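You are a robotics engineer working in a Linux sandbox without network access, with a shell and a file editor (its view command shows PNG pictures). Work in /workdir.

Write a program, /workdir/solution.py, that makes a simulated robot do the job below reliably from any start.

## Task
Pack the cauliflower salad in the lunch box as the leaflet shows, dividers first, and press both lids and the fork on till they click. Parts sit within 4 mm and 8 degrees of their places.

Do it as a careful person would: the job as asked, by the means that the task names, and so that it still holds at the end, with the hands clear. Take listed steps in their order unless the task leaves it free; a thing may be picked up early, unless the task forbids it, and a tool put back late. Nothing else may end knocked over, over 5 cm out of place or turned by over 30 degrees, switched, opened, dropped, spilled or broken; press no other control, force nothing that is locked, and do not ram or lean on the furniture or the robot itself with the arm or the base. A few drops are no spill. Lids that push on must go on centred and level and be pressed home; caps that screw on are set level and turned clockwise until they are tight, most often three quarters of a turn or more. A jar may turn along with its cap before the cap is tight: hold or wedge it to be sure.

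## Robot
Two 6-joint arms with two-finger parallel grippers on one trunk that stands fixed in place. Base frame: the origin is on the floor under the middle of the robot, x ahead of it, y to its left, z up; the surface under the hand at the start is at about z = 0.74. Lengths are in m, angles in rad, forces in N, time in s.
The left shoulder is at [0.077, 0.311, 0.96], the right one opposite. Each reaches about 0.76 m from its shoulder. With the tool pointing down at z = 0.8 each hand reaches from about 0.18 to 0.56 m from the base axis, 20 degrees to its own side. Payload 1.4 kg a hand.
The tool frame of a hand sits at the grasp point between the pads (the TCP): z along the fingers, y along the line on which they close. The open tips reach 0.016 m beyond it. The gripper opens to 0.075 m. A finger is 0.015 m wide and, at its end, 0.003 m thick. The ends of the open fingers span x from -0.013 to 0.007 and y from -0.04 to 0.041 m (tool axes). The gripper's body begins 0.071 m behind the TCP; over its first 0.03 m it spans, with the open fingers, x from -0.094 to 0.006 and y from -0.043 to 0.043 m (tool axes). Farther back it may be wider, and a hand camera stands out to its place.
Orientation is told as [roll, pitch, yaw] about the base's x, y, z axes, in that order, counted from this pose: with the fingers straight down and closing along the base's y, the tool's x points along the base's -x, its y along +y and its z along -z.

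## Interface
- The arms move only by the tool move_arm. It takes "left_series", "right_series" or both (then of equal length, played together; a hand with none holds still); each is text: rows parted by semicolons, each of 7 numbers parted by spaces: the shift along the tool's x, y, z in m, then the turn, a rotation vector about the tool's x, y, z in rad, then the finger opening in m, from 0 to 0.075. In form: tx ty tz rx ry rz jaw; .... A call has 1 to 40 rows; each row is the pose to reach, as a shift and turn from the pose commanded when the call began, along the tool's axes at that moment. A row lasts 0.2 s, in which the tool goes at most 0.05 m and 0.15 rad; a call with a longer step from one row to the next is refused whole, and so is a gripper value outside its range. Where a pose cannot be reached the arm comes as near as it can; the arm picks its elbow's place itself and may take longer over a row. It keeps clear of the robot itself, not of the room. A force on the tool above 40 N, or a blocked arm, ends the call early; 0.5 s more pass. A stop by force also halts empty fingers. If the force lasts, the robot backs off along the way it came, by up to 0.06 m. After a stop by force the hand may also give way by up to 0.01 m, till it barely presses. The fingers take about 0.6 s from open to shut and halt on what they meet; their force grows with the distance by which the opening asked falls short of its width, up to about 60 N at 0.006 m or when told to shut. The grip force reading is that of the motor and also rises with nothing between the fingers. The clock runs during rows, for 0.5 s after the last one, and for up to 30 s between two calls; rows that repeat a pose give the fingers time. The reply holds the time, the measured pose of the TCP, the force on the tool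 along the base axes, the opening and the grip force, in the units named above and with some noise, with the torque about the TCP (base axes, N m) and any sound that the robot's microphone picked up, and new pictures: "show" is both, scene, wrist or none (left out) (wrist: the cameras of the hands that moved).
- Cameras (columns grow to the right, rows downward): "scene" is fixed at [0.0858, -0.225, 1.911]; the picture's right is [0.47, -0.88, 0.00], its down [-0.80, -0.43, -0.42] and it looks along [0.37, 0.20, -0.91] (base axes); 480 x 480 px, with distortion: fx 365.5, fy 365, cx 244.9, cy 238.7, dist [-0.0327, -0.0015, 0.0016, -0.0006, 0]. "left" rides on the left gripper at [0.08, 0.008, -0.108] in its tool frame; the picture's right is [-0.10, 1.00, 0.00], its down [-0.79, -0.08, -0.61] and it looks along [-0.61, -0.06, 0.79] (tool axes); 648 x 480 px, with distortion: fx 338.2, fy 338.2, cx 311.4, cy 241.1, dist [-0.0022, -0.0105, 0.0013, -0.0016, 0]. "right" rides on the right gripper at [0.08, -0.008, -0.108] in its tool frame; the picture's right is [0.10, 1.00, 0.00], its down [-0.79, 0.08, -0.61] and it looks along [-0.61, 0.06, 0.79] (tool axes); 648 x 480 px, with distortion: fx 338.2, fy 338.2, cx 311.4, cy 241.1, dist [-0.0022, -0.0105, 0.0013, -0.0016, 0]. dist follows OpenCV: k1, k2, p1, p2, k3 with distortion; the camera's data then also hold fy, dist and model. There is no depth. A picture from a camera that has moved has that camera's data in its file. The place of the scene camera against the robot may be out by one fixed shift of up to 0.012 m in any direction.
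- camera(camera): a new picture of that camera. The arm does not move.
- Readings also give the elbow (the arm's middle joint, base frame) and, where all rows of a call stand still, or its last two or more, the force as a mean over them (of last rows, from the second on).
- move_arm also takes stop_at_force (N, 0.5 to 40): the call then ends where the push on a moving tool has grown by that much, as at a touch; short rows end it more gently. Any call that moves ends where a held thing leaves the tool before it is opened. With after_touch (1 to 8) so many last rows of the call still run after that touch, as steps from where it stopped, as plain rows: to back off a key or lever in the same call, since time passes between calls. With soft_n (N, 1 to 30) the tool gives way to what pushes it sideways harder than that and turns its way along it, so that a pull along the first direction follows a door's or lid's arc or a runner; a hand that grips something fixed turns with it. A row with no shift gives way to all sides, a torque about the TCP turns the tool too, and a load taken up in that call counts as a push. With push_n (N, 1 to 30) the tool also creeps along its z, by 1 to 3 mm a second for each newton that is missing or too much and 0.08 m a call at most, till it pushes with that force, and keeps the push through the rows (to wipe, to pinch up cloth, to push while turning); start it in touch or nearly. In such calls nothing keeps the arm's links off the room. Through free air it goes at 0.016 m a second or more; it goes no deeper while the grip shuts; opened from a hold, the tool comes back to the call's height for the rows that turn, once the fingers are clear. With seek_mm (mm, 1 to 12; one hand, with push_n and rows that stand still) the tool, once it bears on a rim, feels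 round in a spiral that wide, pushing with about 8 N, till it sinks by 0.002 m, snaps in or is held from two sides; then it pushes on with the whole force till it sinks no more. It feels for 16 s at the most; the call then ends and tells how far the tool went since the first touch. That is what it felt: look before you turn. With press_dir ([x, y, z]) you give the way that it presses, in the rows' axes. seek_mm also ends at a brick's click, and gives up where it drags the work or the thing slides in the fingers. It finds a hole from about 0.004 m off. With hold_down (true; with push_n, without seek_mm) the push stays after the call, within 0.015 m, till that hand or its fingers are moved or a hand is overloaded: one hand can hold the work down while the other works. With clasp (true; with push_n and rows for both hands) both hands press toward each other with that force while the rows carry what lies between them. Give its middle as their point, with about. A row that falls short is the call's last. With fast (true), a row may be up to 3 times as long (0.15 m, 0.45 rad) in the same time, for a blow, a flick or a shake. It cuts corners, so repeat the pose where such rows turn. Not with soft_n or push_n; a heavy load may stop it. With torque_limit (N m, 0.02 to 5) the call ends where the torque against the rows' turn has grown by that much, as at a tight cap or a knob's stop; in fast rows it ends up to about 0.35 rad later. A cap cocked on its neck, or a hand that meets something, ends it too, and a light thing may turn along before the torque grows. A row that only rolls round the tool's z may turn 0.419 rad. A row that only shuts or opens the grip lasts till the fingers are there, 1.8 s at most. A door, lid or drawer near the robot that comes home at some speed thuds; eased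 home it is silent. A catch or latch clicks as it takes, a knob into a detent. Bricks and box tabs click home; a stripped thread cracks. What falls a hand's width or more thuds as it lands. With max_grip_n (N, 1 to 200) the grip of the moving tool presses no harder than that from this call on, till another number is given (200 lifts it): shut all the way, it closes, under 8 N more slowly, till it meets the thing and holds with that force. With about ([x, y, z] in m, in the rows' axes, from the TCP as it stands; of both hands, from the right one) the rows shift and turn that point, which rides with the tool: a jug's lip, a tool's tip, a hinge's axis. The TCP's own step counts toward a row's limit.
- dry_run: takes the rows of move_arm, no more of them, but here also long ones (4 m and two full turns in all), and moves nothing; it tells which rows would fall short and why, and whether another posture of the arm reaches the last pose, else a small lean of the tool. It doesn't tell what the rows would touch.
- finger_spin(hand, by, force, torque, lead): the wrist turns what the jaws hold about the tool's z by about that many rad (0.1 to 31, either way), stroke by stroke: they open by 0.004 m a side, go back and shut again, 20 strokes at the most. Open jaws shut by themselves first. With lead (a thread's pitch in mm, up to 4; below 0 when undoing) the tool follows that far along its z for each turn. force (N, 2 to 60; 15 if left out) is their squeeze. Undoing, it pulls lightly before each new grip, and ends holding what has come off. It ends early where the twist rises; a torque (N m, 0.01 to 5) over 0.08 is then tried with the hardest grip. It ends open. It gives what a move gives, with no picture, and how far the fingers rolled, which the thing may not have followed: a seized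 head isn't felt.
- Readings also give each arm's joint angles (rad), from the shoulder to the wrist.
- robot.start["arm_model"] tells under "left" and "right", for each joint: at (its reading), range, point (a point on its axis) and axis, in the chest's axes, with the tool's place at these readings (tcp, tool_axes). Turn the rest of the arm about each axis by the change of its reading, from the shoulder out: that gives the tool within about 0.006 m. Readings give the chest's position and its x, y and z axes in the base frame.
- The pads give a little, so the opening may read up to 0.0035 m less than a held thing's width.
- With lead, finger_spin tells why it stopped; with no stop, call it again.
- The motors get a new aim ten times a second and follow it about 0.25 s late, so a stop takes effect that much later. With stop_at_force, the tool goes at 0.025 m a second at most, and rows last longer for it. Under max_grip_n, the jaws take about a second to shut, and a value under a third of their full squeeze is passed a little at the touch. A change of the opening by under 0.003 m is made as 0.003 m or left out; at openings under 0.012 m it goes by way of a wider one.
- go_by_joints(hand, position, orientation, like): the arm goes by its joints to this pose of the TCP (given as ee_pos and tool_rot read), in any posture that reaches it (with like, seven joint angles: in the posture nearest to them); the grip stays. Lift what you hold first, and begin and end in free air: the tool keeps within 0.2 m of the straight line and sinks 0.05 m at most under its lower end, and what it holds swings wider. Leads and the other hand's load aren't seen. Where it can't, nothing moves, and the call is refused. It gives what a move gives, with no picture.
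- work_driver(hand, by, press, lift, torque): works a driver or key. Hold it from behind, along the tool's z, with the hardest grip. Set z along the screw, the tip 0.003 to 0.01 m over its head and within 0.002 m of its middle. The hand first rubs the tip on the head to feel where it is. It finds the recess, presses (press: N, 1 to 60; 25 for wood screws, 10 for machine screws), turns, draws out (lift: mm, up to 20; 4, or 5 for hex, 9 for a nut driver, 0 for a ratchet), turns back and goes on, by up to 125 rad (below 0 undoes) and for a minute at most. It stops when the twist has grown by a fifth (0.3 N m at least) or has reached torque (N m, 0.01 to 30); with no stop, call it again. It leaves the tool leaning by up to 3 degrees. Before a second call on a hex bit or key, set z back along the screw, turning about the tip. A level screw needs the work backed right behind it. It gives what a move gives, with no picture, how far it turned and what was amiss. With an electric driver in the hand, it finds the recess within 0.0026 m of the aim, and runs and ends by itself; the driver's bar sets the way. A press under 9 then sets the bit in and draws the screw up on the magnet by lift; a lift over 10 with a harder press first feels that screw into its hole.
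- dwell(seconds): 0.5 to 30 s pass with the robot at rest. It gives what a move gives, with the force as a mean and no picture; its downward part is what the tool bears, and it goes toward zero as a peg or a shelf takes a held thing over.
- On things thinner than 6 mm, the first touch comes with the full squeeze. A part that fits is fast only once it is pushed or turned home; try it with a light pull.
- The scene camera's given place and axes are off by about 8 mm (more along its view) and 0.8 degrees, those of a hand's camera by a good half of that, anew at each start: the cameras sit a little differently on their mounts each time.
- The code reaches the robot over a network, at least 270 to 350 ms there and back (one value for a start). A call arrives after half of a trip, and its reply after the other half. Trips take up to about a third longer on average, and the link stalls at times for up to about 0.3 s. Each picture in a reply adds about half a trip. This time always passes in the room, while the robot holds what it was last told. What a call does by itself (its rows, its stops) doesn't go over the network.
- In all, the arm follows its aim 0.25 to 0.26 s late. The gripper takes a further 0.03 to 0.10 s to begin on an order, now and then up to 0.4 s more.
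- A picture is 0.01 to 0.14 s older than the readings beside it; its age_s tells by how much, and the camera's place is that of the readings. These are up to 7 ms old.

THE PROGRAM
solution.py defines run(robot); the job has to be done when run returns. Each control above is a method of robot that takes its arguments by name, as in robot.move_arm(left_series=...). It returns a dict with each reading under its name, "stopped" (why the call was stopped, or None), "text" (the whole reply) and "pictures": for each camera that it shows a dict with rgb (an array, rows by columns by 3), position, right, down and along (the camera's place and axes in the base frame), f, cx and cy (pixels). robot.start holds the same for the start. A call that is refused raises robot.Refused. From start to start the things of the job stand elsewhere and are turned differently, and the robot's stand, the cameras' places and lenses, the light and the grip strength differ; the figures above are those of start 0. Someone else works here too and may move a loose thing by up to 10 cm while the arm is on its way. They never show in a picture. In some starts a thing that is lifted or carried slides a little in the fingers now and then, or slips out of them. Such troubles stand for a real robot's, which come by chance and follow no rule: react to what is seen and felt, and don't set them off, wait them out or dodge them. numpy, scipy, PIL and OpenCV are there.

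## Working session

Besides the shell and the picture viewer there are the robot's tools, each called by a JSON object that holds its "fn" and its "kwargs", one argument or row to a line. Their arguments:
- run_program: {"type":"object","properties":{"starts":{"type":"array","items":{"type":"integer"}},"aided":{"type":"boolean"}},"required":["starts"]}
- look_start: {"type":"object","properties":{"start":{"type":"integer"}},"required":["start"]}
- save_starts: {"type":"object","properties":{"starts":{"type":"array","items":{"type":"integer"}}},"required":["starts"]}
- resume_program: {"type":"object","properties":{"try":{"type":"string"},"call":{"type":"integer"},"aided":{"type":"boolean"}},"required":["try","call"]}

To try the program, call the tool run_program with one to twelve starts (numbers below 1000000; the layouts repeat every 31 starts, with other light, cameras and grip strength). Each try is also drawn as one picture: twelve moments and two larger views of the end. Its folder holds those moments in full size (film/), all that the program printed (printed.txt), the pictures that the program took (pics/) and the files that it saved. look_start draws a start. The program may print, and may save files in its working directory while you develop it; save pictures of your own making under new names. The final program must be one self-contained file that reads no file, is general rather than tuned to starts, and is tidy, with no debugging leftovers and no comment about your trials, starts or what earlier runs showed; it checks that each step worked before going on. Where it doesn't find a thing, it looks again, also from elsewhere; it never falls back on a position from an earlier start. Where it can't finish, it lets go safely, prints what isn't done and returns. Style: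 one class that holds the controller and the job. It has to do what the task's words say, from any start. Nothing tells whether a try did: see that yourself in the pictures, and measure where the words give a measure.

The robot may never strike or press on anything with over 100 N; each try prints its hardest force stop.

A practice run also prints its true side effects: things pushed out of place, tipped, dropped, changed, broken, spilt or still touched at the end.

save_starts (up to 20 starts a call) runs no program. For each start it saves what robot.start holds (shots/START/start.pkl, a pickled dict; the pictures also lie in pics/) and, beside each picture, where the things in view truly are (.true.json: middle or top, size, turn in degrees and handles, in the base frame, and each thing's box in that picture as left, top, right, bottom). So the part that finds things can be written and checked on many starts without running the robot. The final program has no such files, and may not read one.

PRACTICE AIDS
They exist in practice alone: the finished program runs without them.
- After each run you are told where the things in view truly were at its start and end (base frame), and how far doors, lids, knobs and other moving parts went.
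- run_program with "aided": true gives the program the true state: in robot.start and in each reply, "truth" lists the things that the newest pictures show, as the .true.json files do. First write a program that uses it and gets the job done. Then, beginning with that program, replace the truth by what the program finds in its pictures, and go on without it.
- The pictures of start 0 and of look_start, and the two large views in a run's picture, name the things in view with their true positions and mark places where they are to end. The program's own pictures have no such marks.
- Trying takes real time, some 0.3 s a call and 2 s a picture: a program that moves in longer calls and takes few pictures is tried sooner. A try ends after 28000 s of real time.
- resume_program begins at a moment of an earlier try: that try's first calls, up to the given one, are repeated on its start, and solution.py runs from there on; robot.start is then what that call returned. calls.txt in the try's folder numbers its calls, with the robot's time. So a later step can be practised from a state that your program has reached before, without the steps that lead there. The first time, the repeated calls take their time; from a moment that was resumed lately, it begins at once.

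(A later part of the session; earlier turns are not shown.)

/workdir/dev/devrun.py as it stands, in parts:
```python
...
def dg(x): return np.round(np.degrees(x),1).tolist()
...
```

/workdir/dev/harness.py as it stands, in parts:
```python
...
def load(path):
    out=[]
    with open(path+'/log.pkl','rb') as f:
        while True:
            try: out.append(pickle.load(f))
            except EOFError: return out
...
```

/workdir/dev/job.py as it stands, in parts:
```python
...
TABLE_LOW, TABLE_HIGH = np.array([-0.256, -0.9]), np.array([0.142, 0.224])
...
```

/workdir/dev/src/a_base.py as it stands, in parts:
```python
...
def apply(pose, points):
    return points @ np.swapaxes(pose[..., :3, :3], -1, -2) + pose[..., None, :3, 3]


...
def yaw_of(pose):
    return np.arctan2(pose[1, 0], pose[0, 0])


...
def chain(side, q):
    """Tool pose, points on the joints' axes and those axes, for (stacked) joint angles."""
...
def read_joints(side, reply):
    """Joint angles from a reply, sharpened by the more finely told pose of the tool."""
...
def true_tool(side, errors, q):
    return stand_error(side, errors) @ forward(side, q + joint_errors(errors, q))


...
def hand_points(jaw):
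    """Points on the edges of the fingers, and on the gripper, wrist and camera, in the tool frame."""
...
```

```bash
cd /workdir && ls runs/013_start40 | head -50; ls runs/013_start40/film; cat dev/harness.py; tail -30 runs/013_start40/printed.txt; cat runs/012_start31/printed.txt | tail -40
```

```text
calls.txt
ck123.pkl
ck149.pkl
ck152.pkl
ck176.pkl
ck207.pkl
ck233.pkl
ck261.pkl
ck294.pkl
ck317.pkl
ck320.pkl
ck326.pkl
ck350.pkl
ck381.pkl
ck407.pkl
ck95.pkl
film
film.png
log.pkl
pics
printed.txt
solution.py
views.pkl
00_0s.png
01_51s.png
02_77s.png
03_118s.png
04_158s.png
05_242s.png
06_317s.png
07_449s.png
08_564s.png
09_774s.png
10_906s.png
11_1045s.png
"""Development only: records every call, and keeps checkpoints for resume_program."""
import pickle,sys,os,time,traceback,cv2,numpy as np
np.set_printoptions(precision=4,suppress=True,linewidth=170)
class Rec:
    def __init__(s,robot):
        s.r=robot;s.Refused=robot.Refused;s.start=robot.start;s.n=0;s.f=open('log.pkl','wb');s.truth=robot.start.get('truth');s.put('start',{},robot.start);s.last=robot.start
    def put(s,name,kw,r):
        r=dict(r);r['pictures']={k:{**p,'rgb':cv2.imencode('.png',p['rgb'],[cv2.IMWRITE_PNG_COMPRESSION,1])[1]} for k,p in (r.get('pictures') or {}).items()}
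        pickle.dump((name,kw,r),s.f);s.f.flush()
    def __getattr__(s,name):
        def call(**kw):
            r=getattr(s.r,name)(**kw);s.n+=1;s.put(name,kw,r);s.last=r
            if r.get('truth'): s.truth=r['truth']
            if r.get('stopped') or 'reach' in r['text']: print('   !',s.n,name,r.get('stopped'),[l for l in r['text'].split('\n') if not l.startswith(('left_','right_','chest','time'))])
            return r
        return call
def load(path):
    out=[]
    with open(path+'/log.pkl','rb') as f:
        while True:
            try: out.append(pickle.load(f))
            except EOFError: return out
def decode(r):
    r=dict(r);r['pictures']={k:{**p,'rgb':cv2.imdecode(p['rgb'],1)} for k,p in r['pictures'].items()};return r
class Replay:
    def __init__(s,path,at=0): s.L=load(path);s.start=decode(s.L[0][2]);s.n=at;s.Refused=KeyError;s.truth=None
    def __getattr__(s,name):
        def call(**kw):
            s.n+=1;assert s.L[s.n][0]==name,(s.n,name,s.L[s.n][0]);r=decode(s.L[s.n][2]);s.truth=r.get('truth') or s.truth;s.last=r;return r
        return call
def sheet(ims,cols,path='/workdir/dev/a.png',flip=True):
    ims=[np.clip(i[::-1,::-1] if flip else i,0,255).astype(np.uint8) for i in ims];ims+=[ims[0]*0]*(-len(ims)%cols)
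    cv2.imwrite(path,np.vstack([np.hstack(ims[r:r+cols]) for r in range(0,len(ims),cols)])[...,::-1])
347   down [1.5, -1.2, 0.9] [-0.6, -0.2, -0.4] att [-92.0, 15.0, -0.0] F [-1.0, 0.0, 2.0]
350   box sh0.97 seen0.42 d [-0.1, 0.4, 1.1] -0.0 z 1.0 e [0.3, -0.0]
350   confirm floret 1 sc0.67 seen0.69 d [1.2, -1.8, 0.1] est[1.2, -1.8, 0.1] t0 TRUE[1.3, -1.1, 0.3] t0
350 PICK floret [0.6  0.43] left cost1.8 direct
352   confirm floret 1 sc0.86 seen1.00 d [4.5, -0.2, 0.5] e[3.6, 2.7, 0.0] t0/0
358   down [-1.2, 0.0, -1.7] [-1.0, 0.1, -0.2] att [0.0, 45.0, -0.0] F [-1.0, 0.0, 3.0]
362   grip sc0.68 seen0.74 w 39.2 d [-0.5, -0.0, -0.3] [-0.0, 0.0, 0.0] e[-0.7, -4.3, -0.1] t0/1
362   box sh0.82 seen0.06 d [-0.5, 0.3, -0.7] 0.2 z 0.3 e [-0.2, 0.3]
364   box sh0.82 seen0.46 d [-0.9, -2.1, -1.8] -0.3 z -0.8 e [-0.6, -2.2]
364   box sh0.90 seen0.67 d [-0.0, 0.1, 0.2] -0.0 z -0.5 e [-0.7, -2.0]
366   grip sc0.67 seen0.73 w 39.2 d [-0.2, -0.0, -0.1] [-0.0, 0.0, 0.0] e[0.2, -3.5, 0.1] t0/1
366   box sh0.90 seen0.52 d [0.5, 1.7, 0.4] 0.3 z -0.1 e [-0.1, -0.3]
371   down [-0.0, -0.1, 0.2] [1.2, 0.2, -0.6] att [-92.0, 45.0, -0.0] F [-1.0, 0.0, 3.0]
374   box sh0.85 seen0.63 d [0.3, -3.1, 1.1] -0.1 z 1.0 e [0.1, -3.4]
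374   confirm floret 1 sc0.62 seen0.81 d [0.7, 3.0, -0.2] est[0.5, 3.1, -0.3] t0 TRUE[0.1, 3.8, 0.3] t0
374 INSPECT 1
377   box sh0.92 seen0.66 d [-0.8, 4.6, -1.4] -0.0 z -0.5 e [-0.6, 1.2]
379   box sh0.92 seen0.43 d [-0.4, -1.3, 0.1] -0.0 z -0.3 e [-1.0, -0.1]
381   box sh0.00 seen0.00 d [0.0, 0.0, 0.3] 0.0 z 0.0 e [-1.0, -0.1]
381   confirm floret 2 sc0.67 seen1.00 d [0.4, 0.1, 0.1] est[0.9, 3.2, -0.1] t0 TRUE[0.1, 3.8, 0.3] t0
381 PICK floret [ 0.446 -0.033] left cost1.2 direct
384   box sh0.92 seen0.53 d [0.7, -0.6, 0.5] -0.2 z 0.2 e [-0.3, -0.7]
384   confirm floret 1 sc0.64 seen1.00 d [-0.3, -1.3, 0.0] est[0.7, 1.9, -0.1] t0 TRUE[-0.0, 3.8, 0.3] t0
393   down [-0.5, 0.5, -3.1] [-0.2, -0.4, -0.1] att [-93.0, 15.0, -0.0] F [-3.0, 2.0, 2.0]
397   grip sc0.50 seen0.69 w 37.7 d [0.4, 0.0, 0.4] [0.0, 0.0, -0.0] e[-0.3, -2.9, -0.0] t0/1
397   box sh0.94 seen0.47 d [-0.7, 1.6, -0.0] -0.0 z 0.2 e [-1.1, 0.8]
404   down [0.6, -0.2, -0.1] [0.4, -0.7, 0.3] att [-93.0, 15.0, -0.0] F [-5.0, 5.0, 1.0]
407   box sh0.93 seen0.51 d [0.8, 0.0, 1.2] 0.1 z 1.3 e [-0.3, 0.8]
407   confirm floret 1 sc0.68 seen1.00 d [1.0, 0.8, -0.1] est[1.0, 0.8, -0.1] t0 TRUE[0.1, 2.8, 0.3] t0
407 t 791
h 0            [  1.6   2.2   2.3   6.7 -11.7   3. ] F [ 0.4 -0.2  2.4] [-0.04, 0.06, -0.08] lag [  4.  26.  11. -19.  16. -15.] 15.6
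h -0.006       [  2.    2.5  -1.8   6.9 -12.1   3.1] F [ 0.3 -0.7  4.4] [-0.05, 0.1, -0.06] lag [  4.  29.  13. -24.  12. -15.] 17.0
h -0.012       [  2.    2.5  -2.1   6.3 -12.6   4.1] F [-1.6 -1.2  7.4] [-0.03, 0.16, -0.06] lag [  4.  42.  16. -40.  13. -14.] 18.4
F 3            [-0.4 -0.2 -0.5 -1.4  1.9  1.8] F [-2.7 -2.  10.7] [0.04, 0.05, -0.06] lag [  4.  58.  26. -26.  13. -13.] 20.7
F 6            [-0.7 -0.4 -0.9 -3.1  2.3  2.8] F [-2.1 -1.5 13.1] [-0.01, 0.05, -0.06] lag [  3.  74.  34. -11.  14. -11.] 22.9
F 10           [-1.3 -0.9 -1.4 -3.9  4.5  2.9] F [-3.1 -1.5 17.2] [0.05, 0.03, -0.08] lag [  4.  96.  46.   8.  14. -11.] 25.2
F 15           [-2.1 -1.  -2.1 -4.7  6.6  4.5] F [-1.1 -1.3 23.7] [0.03, 0.05, -0.04] lag [  4. 124.  60.  33.  14. -10.] 27.4
F 20           [-5.  -2.4 -5.7 -9.5 16.6  4.4] F [-2.8 -1.8 26.8] [0.06, -0.08, -0.04] lag [  4. 146.  71.  56.  15.  -9.] 29.6
F 25           [ -7.5  -3.3  -9.1 -12.8  26.8   4.4] F [-3.3 -1.8 30.4] [0.05, -0.12, -0.1] lag [  4. 168.  85.  79.  15.  -9.] 31.8
F 10           [-1.1 -0.8 -1.5 -3.7  3.2  4.9] F [-2.4 -1.3 20. ] [0.01, -0.07, -0.06] lag [ 4. 96. 45. 10. 14. -9.] 34.1
F 0            [ 0.3 -0.1 -0.3 -1.9 -1.8  4.5] F [-3.1 -1.6 11.1] [0.03, 0.04, -0.04] lag [  4.  41.  15. -37.  13.  -9.] 36.4
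up             [  1.8  -0.5   1.4   4.8 -10.1  -1.3] F [-0.5  0.2 -3.3] [-0.05, -0.11, 0.06] lag [ -6. -36. -21.  23.  13.  16.] 38.8
h 0.012        [  1.5   1.4  15.7   2.  -10.6   5.1] F [ 0.3 -0.4  2.3] [-0.02, 0.12, -0.05] lag [  7.  26.  14. -24. -16. -12.] 46.3
h 0.006        [  1.8   1.8  10.6   5.  -12.8   3.1] F [ 0.6 -0.2  2.5] [-0.02, 0.14, 0.02] lag [  5.  30.  11. -21. -14.  16.] 47.9
h 0            [ 1.2  1.7  3.8  3.1 -9.9  3.3] F [ 0.  -0.7  2.7] [0.04, 0.1, 0.1] lag [  5.  28.  12. -23. -13.  16.] 49.3
h -0.006       [ 0.6  1.6 -1.6  0.7 -6.4  3.4] F [-1.2 -1.5  4.2] [0.02, 0.16, 0.09] lag [  4.  27.  16. -30. -12.  15.] 50.8
h -0.012       [ 1.7 -0.7 -2.   1.5 -6.8 -3.7] F [-1.8 -0.5  6.2] [0.01, 0.12, 0.07] lag [ -6.  37.  20. -44. -13.  14.] 52.4
F 3            [-0.2 -0.1 -0.3 -0.1  0.3  0. ] F [0.7 0.9 9.8] [-0.02, 0.13, 0.09] lag [ -6.  54.  27. -47.  -9.  14.] 54.6
F 6            [-0.6 -0.4 -0.6 -0.5  1.5 -1.6] F [ 1.3  1.1 12.8] [-0.02, 0.12, 0.07] lag [ -6.  71.  33. -51.  -5.  13.] 56.9
F 10           [-1.2 -0.4 -1.1 -0.6  3.3 -1.6] F [-0.8  0.1 16.4] [-0.04, 0.09, 0.06] lag [ -6.  92.  43. -57.   0.  13.] 59.1
F 15           [-1.5 -0.4 -1.5 -0.2  3.7 -1.6] F [ 1.   0.6 21.8] [-0.03, 0.1, 0.08] lag [ -6. 121.  54. -62.   7.  13.] 61.4
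F 20           [-2.5 -0.9 -2.8 -1.8  7.2 -2.2] F [-1.5  0.1 26. ] [-0.03, 0.1, 0.14] lag [ -6. 147.  65. -69.  14.  12.] 63.7
F 25           [-6.  -2.  -8.4 -6.  21.3 -1.6] F [-2.1  0.  29.7] [0.0, -0.06, 0.09] lag [ -6. 164.  75. -77.  19.  13.] 65.9
F 10           [-1.  -0.3 -1.2 -1.8  1.5 -5. ] F [-1.1  0.1 18.8] [0.06, -0.03, 0.09] lag [ -7.  93.  43. -55.   2.   9.] 68.1
F 0            [-0.1 -0.4  0.1 -2.2 -1.3 -7.3] F [-3.9 -0.9  8.9] [0.0, -0.08, 0.06] lag [ -6.  38.  18. -42. -10.   7.] 70.3
up             [ 1.3 -0.1  0.3  4.8 -1.  -4.7] F [ 0.3  0.6 -2.9] [-0.04, -0.1, -0.11] lag [ -5. -46.  -8.  13.  14. -17.] 72.8
push           [ 0.7 -0.  -7.  -1.4 -1.3 -0.2] F [-4.9 -0.8 14.4] [0.03, -0.02, 0.01] lag [ -5.  14.   8.   1. -14. -16.] 79.0
["right joints allow a turn about the tool's z of: [2.618, -1.396]"]
push           [ 0.7  0.  -7.  -3.3 -1.  -0.1] F [-10.   -2.2  21.4] [0.04, -0.01, -0.02] lag [ -6.  13.   9.  -1. -13. -16.] 82.8
["right joints allow a turn about the tool's z of: [2.618, -1.396]"]
push           [ 0.7 -0.  -7.1 -4.7 -0.8 -0.1] F [-9.9 -2.4 21.6] [0.03, -0.01, -0.03] lag [ -6.  12.  11.  -2. -11. -16.] 86.7
["right joints allow a turn about the tool's z of: [2.618, -1.396]"]
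after          [ 0.8  0.  -7.1 -5.9 -1.4  1.4] F [-10.   -2.2  21.5] [0.06, -0.01, -0.03] lag [ -6.  12.  11.  -2. -10. -15.] 88.5
joints         [ 14.4   5.2  -6.8  16.  -54.4  -1.9] F [-0.2 -0.3 -0.1] [0.08, -0.14, -0.04] lag [-1. -9. -8. 74.  5. -2.] 89.8
[]
free           [ 0.3 -1.1  2.2 -6.4 -5.   0.3] F [ 0.1  0.6 -3.6] [0.01, -0.12, 0.07] lag [ -8. -30. -16.  21. -15.  17.] 95.8
free           [-1.  -0.5 -0.7  2.   5.1  0.5] F [-5.7 -3.7 -1.7] [0.02, -0.11, -0.1] lag [ 11.  26. -22.  20.  13. -14.] 101.9
joints         [ 0.4 -0.3  0.8  5.8 -6.5 -1.1] F [-2.7 -1.2 -0.4] [0.01, -0.03, 0.0] lag [ 2.  8. -9. 10. -2.  0.] 103.0
free           [-1.   0.4 -3.   5.9  4.2  0.4] F [-3.9  3.3 -2. ] [-0.1, -0.04, -0.05] lag [ -7.  22. -27.  25.  14. -13.] 109.0
free           [-1.5 -0.4 -1.3 -1.2  4.7 -0.1] F [-5.5 -4.  -1.6] [0.03, -0.06, -0.12] lag [  9.  25. -24.  21.  17. -16.] 115.2
```

View /workdir/start0/pics/000_scene.png

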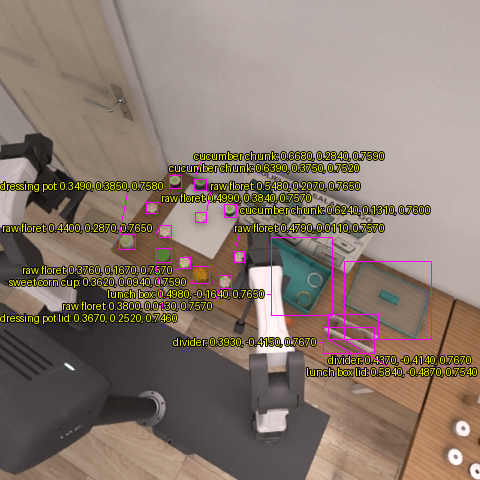

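```bash
cd /workdir && sed -n 1,200p runs/013_start40/printed.txt | cut -c1-150 | head -110
```

```text
56 SURVEY
95   missing [] unsure ['cucumber chunk']
95 prepared 197
95 PICK divider [ 0.367 -0.309] right cost0.0 direct
97   confirm divider 1 sc0.99 seen0.79 d [-0.1, -1.0, -0.1] e[1.3, -2.9, -0.3] t0/0
103   down [0.4, -0.7, 0.5] [-0.1, -0.1, -0.1] att [93.0, 7.0, 0.0] F [1.0, 0.0, 3.0]
107   grip sc0.75 seen0.43 w 2.6 d [-0.0, -0.1, 0.1] [-0.0, 0.1, 0.0] e[-1.2, 0.2, -1.0] t0/0
107   box sh0.95 seen0.70 d [0.1, 1.2, 0.0] 0.1 z 0.0 e [0.6, 0.5]
110   down [1.2, 0.7, 41.6] [0.5, -0.3, 0.2] att [-2.0, 7.0, 0.0] F [1.0, 1.0, 7.0]
113   grip sc0.71 seen0.44 w 2.6 d [0.0, -0.1, 0.1] [-0.0, 0.1, 0.0] e[-1.3, -0.6, -1.9] t0/1
113   box sh0.93 seen0.70 d [-0.5, -0.0, -0.5] -0.1 z -0.4 e [0.1, 0.5]
120   down [-1.9, -0.9, 1.0] [-0.2, 0.5, -0.0] att [-2.0, 7.0, 0.0] F [1.0, 0.0, 4.0]
123   box sh0.90 seen0.72 d [0.8, -0.1, 0.2] -0.1 z -0.3 e [0.9, -0.6]
123   confirm divider 1 sc0.99 seen0.72 d [-2.1, -0.8, -0.2] est[-2.1, -0.9, -0.2] t0 TRUE[-0.4, -0.5, 0.3] t0
123 PICK divider [ 0.323 -0.311] right cost0.0 direct
125   confirm divider 1 sc0.99 seen0.81 d [0.2, -1.1, -0.1] e[1.5, -3.4, -0.5] t0/0
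134   down [-0.7, 0.0, -1.6] [-0.2, -0.0, -0.1] att [93.0, -0.0, 0.0] F [0.0, 1.0, 3.0]
138   grip sc0.64 seen0.52 w 2.2 d [-0.1, -0.1, -0.1] [-0.0, 0.1, 0.1] e[-1.1, -0.2, -1.2] t0/0
138   box sh0.96 seen0.66 d [-1.6, -0.5, 0.3] 0.1 z 0.1 e [-0.7, -1.1]
146   down [-1.7, -0.6, 0.6] [-0.3, 0.7, -0.2] att [-2.0, -0.0, -0.0] F [0.0, 0.0, 2.0]
149   box sh0.96 seen0.61 d [-0.9, -0.7, -0.4] -0.4 z -0.3 e [-0.5, -0.8]
149   confirm divider 1 sc0.98 seen0.74 d [-1.2, -0.1, -0.1] est[-1.2, -0.1, -0.1] t0 TRUE[-0.1, -0.0, 0.3] t0
149 PICK floret [0.451 0.175] left cost2.4 direct
152   confirm floret 1 sc0.07 seen1.00 d [0.5, 0.0, -0.0] e[-2.0, -0.3, -0.5] t0/0
152   PICK FAILED w 75.1
152 PICK floret [0.281 0.124] left cost2.4 direct
154   confirm floret 1 sc0.66 seen1.00 d [-0.0, 0.2, -0.0] e[-1.2, -0.8, 0.3] t0/0
161   down [-0.6, -0.0, 0.7] [0.0, 1.1, 0.1] att [0.0, -15.0, 0.0] F [-1.0, 1.0, 3.0]
166   grip sc0.55 seen0.70 w 37.7 d [-0.2, 0.0, 0.2] [0.0, 0.0, 0.0] e[0.7, 1.1, 0.7] t0/0
166   box sh1.00 seen0.52 d [2.1, 1.4, 0.3] 0.1 z -0.0 e [1.6, 0.6]
173   down [1.0, -0.2, 0.4] [0.4, -0.9, 0.0] att [-137.0, -16.0, -0.0] F [-3.0, 2.0, 2.0]
176   box sh0.97 seen0.43 d [1.3, 0.3, 0.1] -0.5 z 0.0 e [1.8, 0.9]
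176   confirm floret 1 sc0.66 seen1.00 d [1.6, -0.5, -0.0] est[1.7, -0.4, -0.0] t0 TRUE[3.7, -0.5, 0.3] t0
176 PICK floret [0.575 0.271] left cost2.5 direct
178   confirm floret 1 sc0.63 seen1.00 d [-1.7, -1.0, -0.0] e[0.5, 1.6, -0.0] t0/0
186   down [-1.2, -0.3, -0.3] [-0.7, 0.3, 0.1] att [-105.0, 15.0, 11.0] F [-2.0, -0.0, 2.0]
190   grip sc0.55 seen0.64 w 37.0 d [-0.2, 0.0, -0.1] [0.0, 0.0, -0.0] e[-0.2, -1.1, -0.9] t0/0
190   box sh0.90 seen0.16 d [-2.4, -1.8, -1.0] 0.2 z -0.9 e [-0.6, -0.9]
197   down [-0.0, -0.2, -0.5] [-0.8, 0.9, -0.5] att [-93.0, 16.0, 11.0] F [-8.0, 6.0, 3.0]
200   box sh0.97 seen0.51 d [2.0, 1.1, 1.8] -0.3 z 0.9 e [0.4, 0.2]
200   confirm floret 1 sc0.65 seen1.00 d [-2.2, -1.4, 0.0] est[-2.1, -1.5, 0.0] t0 TRUE[-2.0, 0.3, 0.3] t0
200 INSPECT 1
203   box sh1.00 seen0.12 d [-0.5, 0.5, -1.3] 0.1 z -0.4 e [-0.0, 0.7]
205   box sh0.86 seen0.38 d [-0.8, -1.0, -0.3] -0.3 z -0.6 e [-0.8, -0.3]
207   box sh0.96 seen0.29 d [0.8, 0.2, 0.8] 0.2 z 0.2 e [0.0, -0.1]
207   confirm floret 3 sc0.65 seen0.90 d [0.8, 1.1, 0.3] est[-1.3, -0.3, 0.3] t0 TRUE[-1.9, 0.3, 0.3] t0
207 PICK floret [0.3   0.356] left cost2.5 direct
210   confirm floret 1 sc0.69 seen1.00 d [0.1, -0.1, 0.0] e[0.3, 2.1, -0.3] t0/0
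219   down [-1.3, -0.8, -0.1] [-0.9, 0.7, -0.4] att [60.0, 7.0, -11.0] F [-2.0, 0.0, 3.0]
224   grip sc0.59 seen0.66 w 37.4 d [-0.7, -0.0, -0.4] [-0.0, 0.1, -0.0] e[-0.9, -1.5, -1.3] t0/1
224   box sh0.93 seen0.57 d [-2.7, 0.9, -0.2] 0.0 z -0.0 e [-2.6, 0.8]
230   down [0.1, 0.2, 1.2] [0.2, 0.3, -0.1] att [-93.0, 6.0, -11.0] F [-3.0, 2.0, 2.0]
233   box sh0.96 seen0.53 d [0.5, 1.0, 1.3] 0.2 z 1.2 e [-1.1, 1.8]
233   confirm floret 1 sc0.66 seen0.76 d [-1.7, 0.8, 0.0] est[-1.8, 0.7, 0.0] t0 TRUE[-1.4, 2.4, 0.3] t0
233 PICK floret [0.495 0.429] left cost2.1 direct
236   confirm floret 1 sc0.68 seen1.00 d [-1.6, -0.1, 0.0] e[-1.1, 2.8, 0.1] t0/0
242   down [1.6, 1.2, 2.9] [0.1, -0.2, -0.3] att [75.0, -7.0, -0.0] F [1.0, -1.0, 2.0]
246   grip sc0.47 seen0.88 w 40.0 d [-0.3, -0.0, -0.2] [-0.0, 0.0, -0.0] e[-0.6, -0.4, -1.5] t0/0
246   box sh0.96 seen0.31 d [0.1, -1.4, -2.0] -0.1 z -0.8 e [-1.0, 0.4]
251   down [-2.4, 1.7, -2.9] [-0.5, 0.5, 0.5] att [42.0, -7.0, 0.0] F [2.0, -1.0, 2.0]
254   box sh0.92 seen0.43 d [0.3, 0.7, 1.5] 0.2 z 0.7 e [-0.7, 1.1]
254   confirm floret 1 sc0.68 seen1.00 d [-2.9, 1.9, -0.0] est[-3.0, 1.8, -0.0] t0 TRUE[-4.0, 3.2, 0.3] t0
254 INSPECT 1
257   box sh0.92 seen0.51 d [-0.7, 1.2, -1.1] 0.1 z -0.3 e [-1.4, 2.3]
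259   box sh0.94 seen0.49 d [-0.3, -1.2, 0.0] 0.1 z -0.3 e [-1.7, 1.1]
261   box sh0.85 seen0.28 d [0.3, -0.6, 0.2] -0.2 z -0.1 e [-1.4, 0.5]
261   confirm floret 3 sc0.66 seen0.85 d [-0.3, 0.2, 0.4] est[-3.3, 1.9, 0.4] t0 TRUE[-4.1, 3.2, 0.3] t0
261 PICK floret [ 0.39  -0.031] left cost4.3 direct
264   box sh0.84 seen0.48 d [-1.1, -0.3, -0.2] 0.4 z -0.3 e [-2.5, 0.2]
264   confirm floret 1 sc0.68 seen0.90 d [0.7, -0.4, 0.0] est[-2.6, 1.6, 0.4] t0 TRUE[-3.8, 3.5, 0.3] t0
273   down [1.0, -1.4, 3.0] [-0.8, -0.3, 0.1] att [-2.0, -7.0, -11.0] F [0.0, -1.0, 2.0]
277   grip sc0.46 seen0.94 w 37.7 d [-0.2, -0.0, -0.1] [-0.0, 0.0, -0.0] e[-2.3, -1.4, 1.5] t0/1
277   box sh0.90 seen0.59 d [0.3, -0.8, 0.4] -0.2 z 0.1 e [-2.2, -0.6]
284   down [-2.9, 2.0, 0.8] [0.5, 0.8, -0.5] att [-3.0, -7.0, -11.0] F [-2.0, 2.0, 3.0]
287   box sh0.91 seen0.54 d [1.0, 0.8, 0.6] 0.2 z 0.8 e [-1.2, 0.2]
287   confirm floret 1 sc0.68 seen0.96 d [-2.6, 0.2, -0.0] est[-2.6, 0.1, -0.0] t0 TRUE[-3.8, 1.5, 0.3] t0
287 INSPECT 1
290   box sh0.97 seen0.65 d [0.1, 1.4, -0.9] -0.1 z -0.2 e [-1.1, 1.6]
292   box sh0.96 seen0.48 d [-0.4, -1.7, -0.1] -0.1 z -0.3 e [-1.5, -0.1]
294   box sh0.91 seen0.28 d [0.2, 0.2, 0.2] -0.1 z -0.0 e [-1.3, 0.1]
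294   confirm floret 3 sc0.67 seen0.82 d [-0.8, 0.2, 0.3] est[-3.5, 0.3, 0.3] t0 TRUE[-4.0, 1.2, 0.3] t0
294 PICK floret [ 0.39  -0.033] left cost4.5 direct
297   box sh0.90 seen0.52 d [-0.7, -1.0, -0.1] 0.2 z -0.2 e [-2.0, -0.9]
297   confirm floret 1 sc0.63 seen0.64 d [0.9, -0.5, 0.1] est[-2.5, -0.2, 0.3] t0 TRUE[-3.8, 1.4, 0.3] t0
306   down [-1.3, 1.4, -1.2] [-0.6, 0.1, 0.1] att [-3.0, 15.0, -11.0] F [1.0, -1.0, 2.0]
310   grip sc0.55 seen0.66 w 38.1 d [-0.0, -0.0, -0.2] [-0.0, -0.0, 0.0] e[-1.2, -1.5, 0.3] t0/1
310   box sh0.98 seen0.45 d [1.1, -0.4, 0.4] -0.0 z 0.2 e [-1.0, -1.3]
314   down [0.7, -0.7, 0.1] [-0.1, -0.2, 0.5] att [-3.0, 15.0, -11.0] F [0.0, -1.0, 2.0]
317   box sh0.94 seen0.66 d [1.3, 0.3, 1.0] -0.0 z 1.1 e [0.4, -1.0]
317   confirm floret 1 sc0.63 seen0.73 d [1.3, -1.8, 0.1] est[1.3, -1.7, 0.1] t0 TRUE[1.3, -1.4, 0.3] t0
317 PICK floret [0.6  0.43] left cost1.3 direct
   ! 318 move_arm stopped in row 21 (left hand): the arm was blocked; the commanded pose is now the measured one ["left joints allow a turn about the 
320   PICK FAILED w 42.9
320 STUDY floret [0.451 0.175]
326   studied [0.73, 0.29, 0.33, 0.24, 0.37, 0.24, 0.32, 0.28, 0.21] e[0.2, -1.1, 0.2] t0/0
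326 PICK floret [0.453 0.174] left cost0.0 direct
328   confirm floret 1 sc0.34 seen1.00 d [0.9, 0.7, 0.1] e[1.1, -0.4, 0.2] t0/0
337   down [1.9, -0.5, 1.2] [-0.2, 0.1, -0.3] att [30.0, 15.0, -0.0] F [-1.0, 0.0, 2.0]
342   grip sc0.55 seen0.57 w 37.4 d [-0.1, 0.0, -0.1] [0.0, -0.0, -0.0] e[0.1, -1.1, 0.6] t0/0
342   box sh0.83 seen0.10 d [0.0, 0.5, -1.3] 0.2 z -0.1 e [0.4, -0.4]
347   down [1.5, -1.2, 0.9] [-0.6, -0.2, -0.4] att [-92.0, 15.0, -0.0] F [-1.0, 0.0, 2.0]
350   box sh0.97 seen0.42 d [-0.1, 0.4, 1.1] -0.0 z 1.0 e [0.3, -0.0]
350   confirm floret 1 sc0.67 seen0.69 d [1.2, -1.8, 0.1] est[1.2, -1.8, 0.1] t0 TRUE[1.3, -1.1, 0.3] t0
350 PICK floret [0.6  0.43] left cost1.8 direct
352   confirm floret 1 sc0.86 seen1.00 d [4.5, -0.2, 0.5] e[3.6, 2.7, 0.0] t0/0
358   down [-1.2, 0.0, -1.7] [-1.0, 0.1, -0.2] att [0.0, 45.0, -0.0] F [-1.0, 0.0, 3.0]
362   grip sc0.68 seen0.74 w 39.2 d [-0.5, -0.0, -0.3] [-0.0, 0.0, 0.0] e[-0.7, -4.3, -0.1] t0/1
362   box sh0.82 seen0.06 d [-0.5, 0.3, -0.7] 0.2 z 0.3 e [-0.2, 0.3]
364   box sh0.82 seen0.46 d [-0.9, -2.1, -1.8] -0.3 z -0.8 e [-0.6, -2.2]
364   box sh0.90 seen0.67 d [-0.0, 0.1, 0.2] -0.0 z -0.5 e [-0.7, -2.0]
```

```bash
cd /workdir && cat solution.py; cat runs/014_start40/printed.txt | cut -c1-170 | head -70; grep -n "" runs/013_start40/calls.txt | sed -n 316,321p | cut -c1-300; python - <<'E'
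import sys; sys.path.insert(0,'dev')
from harness import *
L=load('runs/013_start40')
print(L[318][2]['text'])
E
```

```text
import sys; sys.path.insert(0,'/workdir/dev')
from devrun import *
def I(x): return ' '.join('%4d'%v for v in np.round(x*1e3))
def run(robot):
    p=Dev(Rec(robot));a=p.left
    T=frame(attitude(-.6,.2),(.4,.15,.93))
    def go(h): return p.joints(a,raised(T,h))
    for mode in('plain','dither6','dither1'):
        p.travel(a,raised(T,.04));p.follow(a,[go(h) for h in np.arange(.036,-.001,-.004)]);lead=a.aim-go(0);print(mode)
        for k in range(1,17):
            aim=go(-.0007*k)+lead
            d=np.zeros(6)
            if mode=='dither6': d[5]=-np.sign(lead[5])*.02
            if mode=='dither1': d[0]=-np.sign(lead[0])*.012
            p.play(a,[aim,aim+d,aim,aim+d,aim,aim],OPEN);print(' ',I(a.aim-a.motor),'|',I(offset(forward('left',a.motor),forward('left',go(-.0007*k)))[:3]*10))
plain
    -4   24   13  -21  -12   12 |   -7  -12   -4
    -5   23   14  -22  -13   14 |   -5  -11   -3
    -5   22   12  -21  -11   12 |   -6  -10  -14
    -5   22   13  -20  -13   12 |   -3  -11  -12
    -5   21   15  -21  -12   11 |   -1  -11  -10
    -5   22   12  -20  -12   12 |   -8  -12  -15
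    -4   20   14  -20  -11   13 |   -3  -17  -15
    -3   21   10  -17  -11   12 |   -9  -18  -23
    -3   21   12  -19  -11   13 |   -9  -19  -19
    -4   21   11  -19  -12   12 |  -10  -15  -20
    -4   21   12  -22  -12   11 |  -11  -13  -16
    -4   21   13  -21  -11   12 |   -8  -16  -15
    -4   21   15  -23  -11   12 |   -7  -16  -10
    -5   22   11  -20  -11   11 |   -9  -10  -15
    -4   21    5  -16  -12   11 |  -17   -8  -34
    -4   21    7  -19  -12   11 |  -19   -6  -30
dither6
    -6   22    4  -14   13  -14 |  -11   -4  -32
    -6   22    5  -16   12  -14 |  -14   -4  -30
    -5   23    5  -17   12  -12 |  -17   -4  -29
    -6   20    6  -18   13  -13 |  -16   -4  -35
    -6   20    0  -12   13  -12 |  -19   -6  -48
    -6   20    1  -13   13  -13 |  -17   -3  -46
    -5   20    3  -12   12  -13 |  -14   -7  -43
    -4   21    4  -12   12  -12 |  -12  -10  -39
    -4   20    3  -14   11  -12 |  -18  -10  -41
    -5   20    2   -8   12  -12 |   -8  -13  -44
    -3   17    4  -11   11  -12 |  -12  -14  -52
    -4   17    6  -14   11  -12 |  -12  -14  -46
    -5   18    1  -13   12  -13 |  -24   -5  -57
    -5   18    2  -16   12  -13 |  -25   -5  -53
    -5   18    4  -17   12  -13 |  -25   -5  -49
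    -5   18    2  -16   11  -12 |  -24   -1  -52
dither1
    -5   23    7  -18  -12   -7 |  -18  -14  -22
    -6   23    8  -18  -12   -7 |  -16  -15  -20
    -5   23    1  -16  -13   -6 |  -30   -8  -39
    -5   23    2  -18  -13   -6 |  -31   -8  -35
    -5   23    3  -17  -13   -7 |  -26  -10  -33
    -7   23   -1  -14  -10   -8 |  -27   -7  -42
    -5   23   -1  -12  -12   -6 |  -26  -12  -42
    -6   23   -1  -13  -11   -7 |  -28   -9  -42
    -5   23   -2  -13  -11   -6 |  -33  -12  -44
    -5   23    0  -16  -11   -7 |  -33   -9  -40
    -6   24   -6  -11  -11   -7 |  -36   -6  -51
    -5   23   -3   -8  -11   -8 |  -23  -15  -49
    -5   21   -1  -10  -11   -8 |  -23  -14  -49
    -6   21    2  -13  -10   -7 |  -22  -11  -42
    -5   20    2  -13  -10   -6 |  -24  -18  -43
    -4   20    4  -15  -11   -5 |  -25  -21  -39
316:316 820.9 s move_arm
317:317 821.2 s camera
318:318 826.7 s move_arm
319:319 827.7 s go_by_joints
320:320 829.1 s dwell
321:321 832.6 s move_arm
time: 826.7
left_ee_pos: [0.5615, 0.3534, 0.8449]
left_tool_rot: [0.167, 0.038, -1.297]
left_ft_force: [3.5, 0.1, 1.8]
left_wrist_torque: [0.0, 0.07, -0.03]
left_gripper_width: 0.0429
left_grip_force: 0.0
left_joint angles: [0.005, 0.911, 0.0, 1.065, 1.016, 1.655, -1.302]
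left_elbow: [0.289, 0.2989, 1.1221]
right_ee_pos: [0.308, -0.4587, 0.9756]
right_tool_rot: [-0.037, -0.196, -0.477]
right_ft_force: [0.6, 0.1, 0.2]
right_wrist_torque: [0.01, -0.02, 0.0]
right_gripper_width: 0.0274
right_grip_force: 0.0
right_joint angles: [-0.545, 0.068, 0.0, 1.758, 1.117, 1.595, -0.066]
right_elbow: [0.093, -0.3201, 1.2229]
left joints allow a turn about the tool's z of: [0.698, -3.491]
the left forearm leant on something, up to 30 N
chest position: [-0.0003, -0.0, 0.9599]
chest axes: [[1.0, 0.0, 0.0002], [0.0, 1.0, 0.0], [-0.0002, 0.0, 1.0]]
stops so far: 1
stopped in row 21 (left hand): the arm was blocked; the commanded pose is now the measured one
```

```bash
cd /workdir && python - <<'E'
import sys; sys.path.insert(0,'dev')
from devrun import *
L=load('runs/013_start40')
for n in (316,318,319,320,321):
    r=L[n][2]; print(n,L[n][0],r.get('left_ee_pos'),r.get('left_joint angles'),r.get('left_elbow'),r.get('left_ft_force'))
rows=np.array([[float(x) for x in row.split()] for row in L[318][1]['left_series'].split(';')]);print(len(rows));print(rows[[0,1,2,10,18,19,20,21,22,-1]])
for n,(a,b,r) in enumerate(L):
    for l in r.get('text','').split('\n'):
        if 'leant' in l or 'touch' in l: print(n,l)
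E
grep -rl "leant" runs/*/printed.txt; ls runs/013_start40/pics | head -5
```

```text
316 move_arm [0.3876, -0.0413, 0.8491] [0.749, 0.637, 0.0, 1.531, 0.588, 1.574, 0.684] [0.1899, 0.18, 1.172] [-0.1, 0.3, -3.4]
318 move_arm [0.5615, 0.3534, 0.8449] [0.005, 0.911, 0.0, 1.065, 1.016, 1.655, -1.302] [0.289, 0.2989, 1.1221] [3.5, 0.1, 1.8]
319 go_by_joints [0.5607, 0.3527, 0.8439] [0.007, 0.911, 0.0, 1.072, 1.011, 1.655, -1.297] [0.289, 0.2989, 1.1221] [-2.0, -0.1, -0.4]
320 dwell [0.5608, 0.3527, 0.8439] [0.007, 0.911, 0.0, 1.07, 1.011, 1.655, -1.297] [0.289, 0.2989, 1.1221] [-2.4, -0.6, -0.4]
321 move_arm [0.4306, 0.215, 0.852] [0.087, 0.281, 0.0, 2.094, 0.354, 1.047, -0.935] [0.1532, 0.2921, 1.214] [6.0, 1.1, -0.4]
26
[[ 0.0049 -0.0012  0.0017  0.016   0.0276  0.0004  0.0431]
 [ 0.0039  0.0024  0.0014  0.0178  0.035   0.0114  0.0431]
 [-0.0016  0.0103 -0.0003  0.0207  0.0412  0.038   0.0431]
 [-0.0651  0.2155 -0.0003 -0.087   0.2884  0.613   0.0431]
 [-0.1551  0.4227 -0.0255 -0.2286  0.3642  1.3058  0.0431]
 [-0.1646  0.448  -0.0299 -0.2473  0.3698  1.392   0.0431]
 [-0.1721  0.4678 -0.0334 -0.2616  0.3719  1.4603  0.0431]
 [-0.1783  0.4766 -0.0315 -0.244   0.336   1.5147  0.0431]
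 [-0.1818  0.4858 -0.0332 -0.2517  0.3351  1.5468  0.0431]
 [-0.1833  0.4896 -0.0339 -0.2549  0.3347  1.56    0.0431]]
318 the left forearm leant on something, up to 30 N
319 the left forearm leant on something, up to 6 N
runs/013_start40/printed.txt
000_left.json
000_left.png
000_right.json
000_right.png
000_scene.json
```

View /workdir/runs/013_start40/film.png

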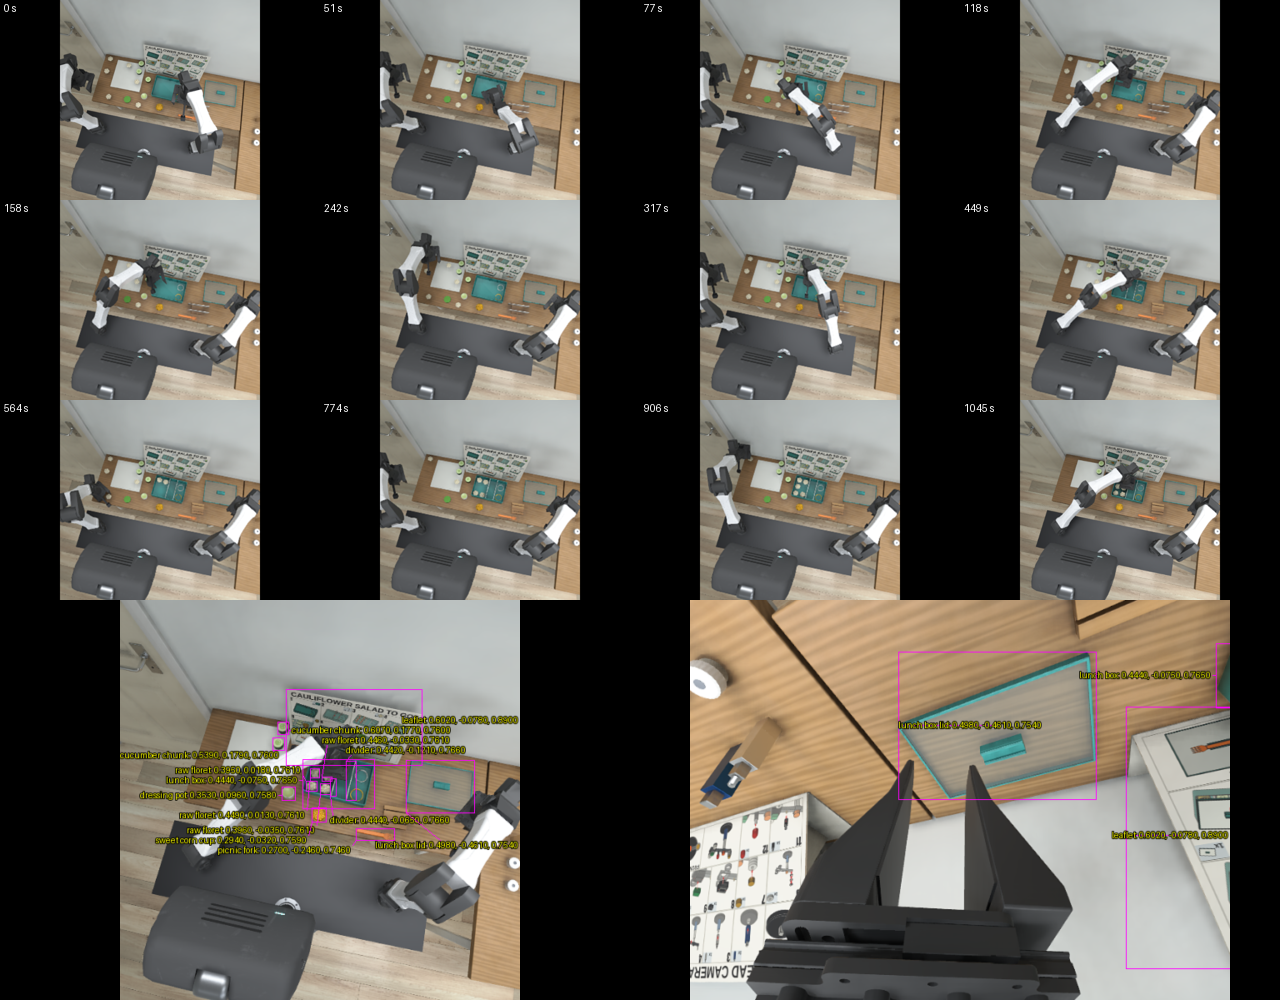

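```bash
cd /workdir && cat > dev/s41.py <<'E'
from devrun import *
L=load('runs/013_start40')
S=pickle.load(open('runs/013_start40/ck317.pkl','rb'))
print('board',S['board'][:3,3],dg(yaw_of(S['board'])),'wall',S['board'][0,3]+TABLE_HIGH[0])
q=read_joints('left',L[318][2]);print(q)
T,P,A=chain('left',q);print(P);print(T)
H=apply(T,hand_points(.043));print('max x',H[H[:,0].argmax()],hand_points(.043)[H[:,0].argmax()])
a=S['arms'][0];print(a.errors[:6]);T2=true_tool('left',a.errors,q);H=apply(T2,hand_points(.043));print('max x',H[H[:,0].argmax()])
print('aim',read_joints('left',L[318][2]), )
for t in L[95][2].get('truth',[]): print(t)
print(L[0][2].keys())
for t in L[0][2]['truth']: print(t['name'],t['centre'],t.get('size'))
E
OMP_NUM_THREADS=1 python dev/s41.py
```

```text
board [0.4998 0.2583 0.74  ] 0.3 wall 0.6417700634587086
[-0.0051  0.9113 -0.5059  1.0152  0.0824  1.3014]
[[0.06   0.3    0.96  ]
 [0.08   0.2999 0.96  ]
 [0.2886 0.2988 1.1218]
 [0.5374 0.2976 1.0803]
 [0.5485 0.2975 1.0071]
 [0.5485 0.2975 1.0071]]
[[-0.2701  0.9511  0.1496  0.5615]
 [ 0.9621  0.2604  0.0815  0.3534]
 [ 0.0386  0.1659 -0.9854  0.8449]
 [ 0.      0.      0.      1.    ]]
max x [0.6217 0.2744 0.9043] [-0.09    0.0465 -0.056 ]
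[ 0.0007  0.0018  0.003   0.049   0.0135 -0.0004]
max x [0.624  0.2738 0.8982]
aim [-0.0051  0.9113 -0.5059  1.0152  0.0824  1.3014]
{'name': 'lunch box', 'centre': [0.444, -0.075, 0.765], 'size': [0.236, 0.162, 0.05], 'yaw': -92.0, 'tilt': 0, 'foot_top_z': [0.74, 0.79]}
{'name': 'divider', 'centre': [0.322, -0.309, 0.767], 'size': [0.155, 0.003, 0.044], 'yaw': -87.0, 'tilt': 0, 'foot_top_z': [0.745, 0.789]}
{'name': 'divider', 'centre': [0.366, -0.307, 0.767], 'size': [0.155, 0.003, 0.044], 'yaw': -87.0, 'tilt': 0, 'foot_top_z': [0.745, 0.789]}
{'name': 'raw floret', 'centre': [0.282, 0.125, 0.757], 'size': [0.041, 0.039, 0.034], 'yaw': 12.0, 'tilt': 0, 'foot_top_z': [0.74, 0.774]}
{'name': 'raw floret', 'centre': [0.495, 0.426, 0.757], 'size': [0.041, 0.039, 0.034], 'yaw': -126.0, 'tilt': 0, 'foot_top_z': [0.74, 0.774]}
{'name': 'raw floret', 'centre': [0.601, 0.427, 0.757], 'size': [0.041, 0.039, 0.034], 'yaw': 18.0, 'tilt': 0, 'foot_top_z': [0.74, 0.774]}
{'name': 'raw floret', 'centre': [0.453, 0.175, 0.765], 'size': [0.041, 0.039, 0.034], 'yaw': 165.0, 'tilt': 0, 'foot_top_z': [0.748, 0.782]}
{'name': 'raw floret', 'centre': [0.3, 0.354, 0.757], 'size': [0.041, 0.039, 0.034], 'yaw': 115.0, 'tilt': 0, 'foot_top_z': [0.74, 0.774]}
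{'name': 'raw floret', 'centre': [0.573, 0.268, 0.765], 'size': [0.041, 0.039, 0.034], 'yaw': -30.0, 'tilt': 0, 'foot_top_z': [0.748, 0.782]}
{'name': 'cucumber chunk', 'centre': [0.539, 0.179, 0.76], 'size': [0.042, 0.042, 0.024], 'yaw': -47.0, 'tilt': 0, 'foot_top_z': [0.748, 0.772]}
{'name': 'cucumber chunk', 'centre': [0.607, 0.177, 0.76], 'size': [0.042, 0.042, 0.024], 'yaw': -102.0, 'tilt': 0, 'foot_top_z': [0.748, 0.772]}
{'name': 'cucumber chunk', 'centre': [0.491, 0.097, 0.752], 'size': [0.042, 0.042, 0.024], 'yaw': 21.0, 'tilt': 0, 'foot_top_z': [0.74, 0.764]}
{'name': 'sweet corn cup', 'centre': [0.294, -0.032, 0.759], 'size': [0.053, 0.053, 0.038], 'yaw': -121.0, 'tilt': 0, 'foot_top_z': [0.74, 0.778]}
{'name': 'dressing pot', 'centre': [0.353, 0.096, 0.758], 'size': [0.045, 0.045, 0.037], 'yaw': -63.0, 'tilt': 0, 'foot_top_z': [0.74, 0.777]}
{'name': 'dressing pot lid', 'centre': [0.31, 0.217, 0.746], 'size': [0.052, 0.052, 0.012], 'yaw': 87.0, 'tilt': 0, 'foot_top_z': [0.74, 0.752]}
{'name': 'lunch box lid', 'centre': [0.498, -0.461, 0.754], 'size': [0.244, 0.17, 0.029], 'yaw': -89.0, 'tilt': 0, 'foot_top_z': [0.74, 0.769]}
dict_keys(['stopped', 'text', 'time', 'left_ee_pos', 'left_tool_rot', 'left_ft_force', 'left_wrist_torque', 'left_gripper_width', 'left_grip_force', 'left_joint angles', 'left_elbow', 'right_ee_pos', 'right_tool_rot', 'right_ft_force', 'right_wrist_torque', 'right_gripper_width', 'right_grip_force', 'right_joint angles', 'right_elbow', 'chest position', 'chest axes', 'truth', 'pictures', 'arm_model'])
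lunch box [0.444, -0.075, 0.765] [0.236, 0.162, 0.05]
divider [0.322, -0.309, 0.767] [0.155, 0.003, 0.044]
divider [0.366, -0.307, 0.767] [0.155, 0.003, 0.044]
raw floret [0.282, 0.125, 0.757] [0.041, 0.039, 0.034]
raw floret [0.495, 0.426, 0.757] [0.041, 0.039, 0.034]
raw floret [0.601, 0.427, 0.757] [0.041, 0.039, 0.034]
raw floret [0.453, 0.175, 0.765] [0.041, 0.039, 0.034]
raw floret [0.3, 0.354, 0.757] [0.041, 0.039, 0.034]
raw floret [0.573, 0.268, 0.765] [0.041, 0.039, 0.034]
cucumber chunk [0.539, 0.179, 0.76] [0.042, 0.042, 0.024]
cucumber chunk [0.607, 0.177, 0.76] [0.042, 0.042, 0.024]
cucumber chunk [0.491, 0.097, 0.752] [0.042, 0.042, 0.024]
sweet corn cup [0.294, -0.032, 0.759] [0.053, 0.053, 0.038]
dressing pot [0.353, 0.096, 0.758] [0.045, 0.045, 0.037]
dressing pot lid [0.31, 0.217, 0.746] [0.052, 0.052, 0.012]
lunch box lid [0.498, -0.461, 0.754] [0.244, 0.17, 0.029]
```

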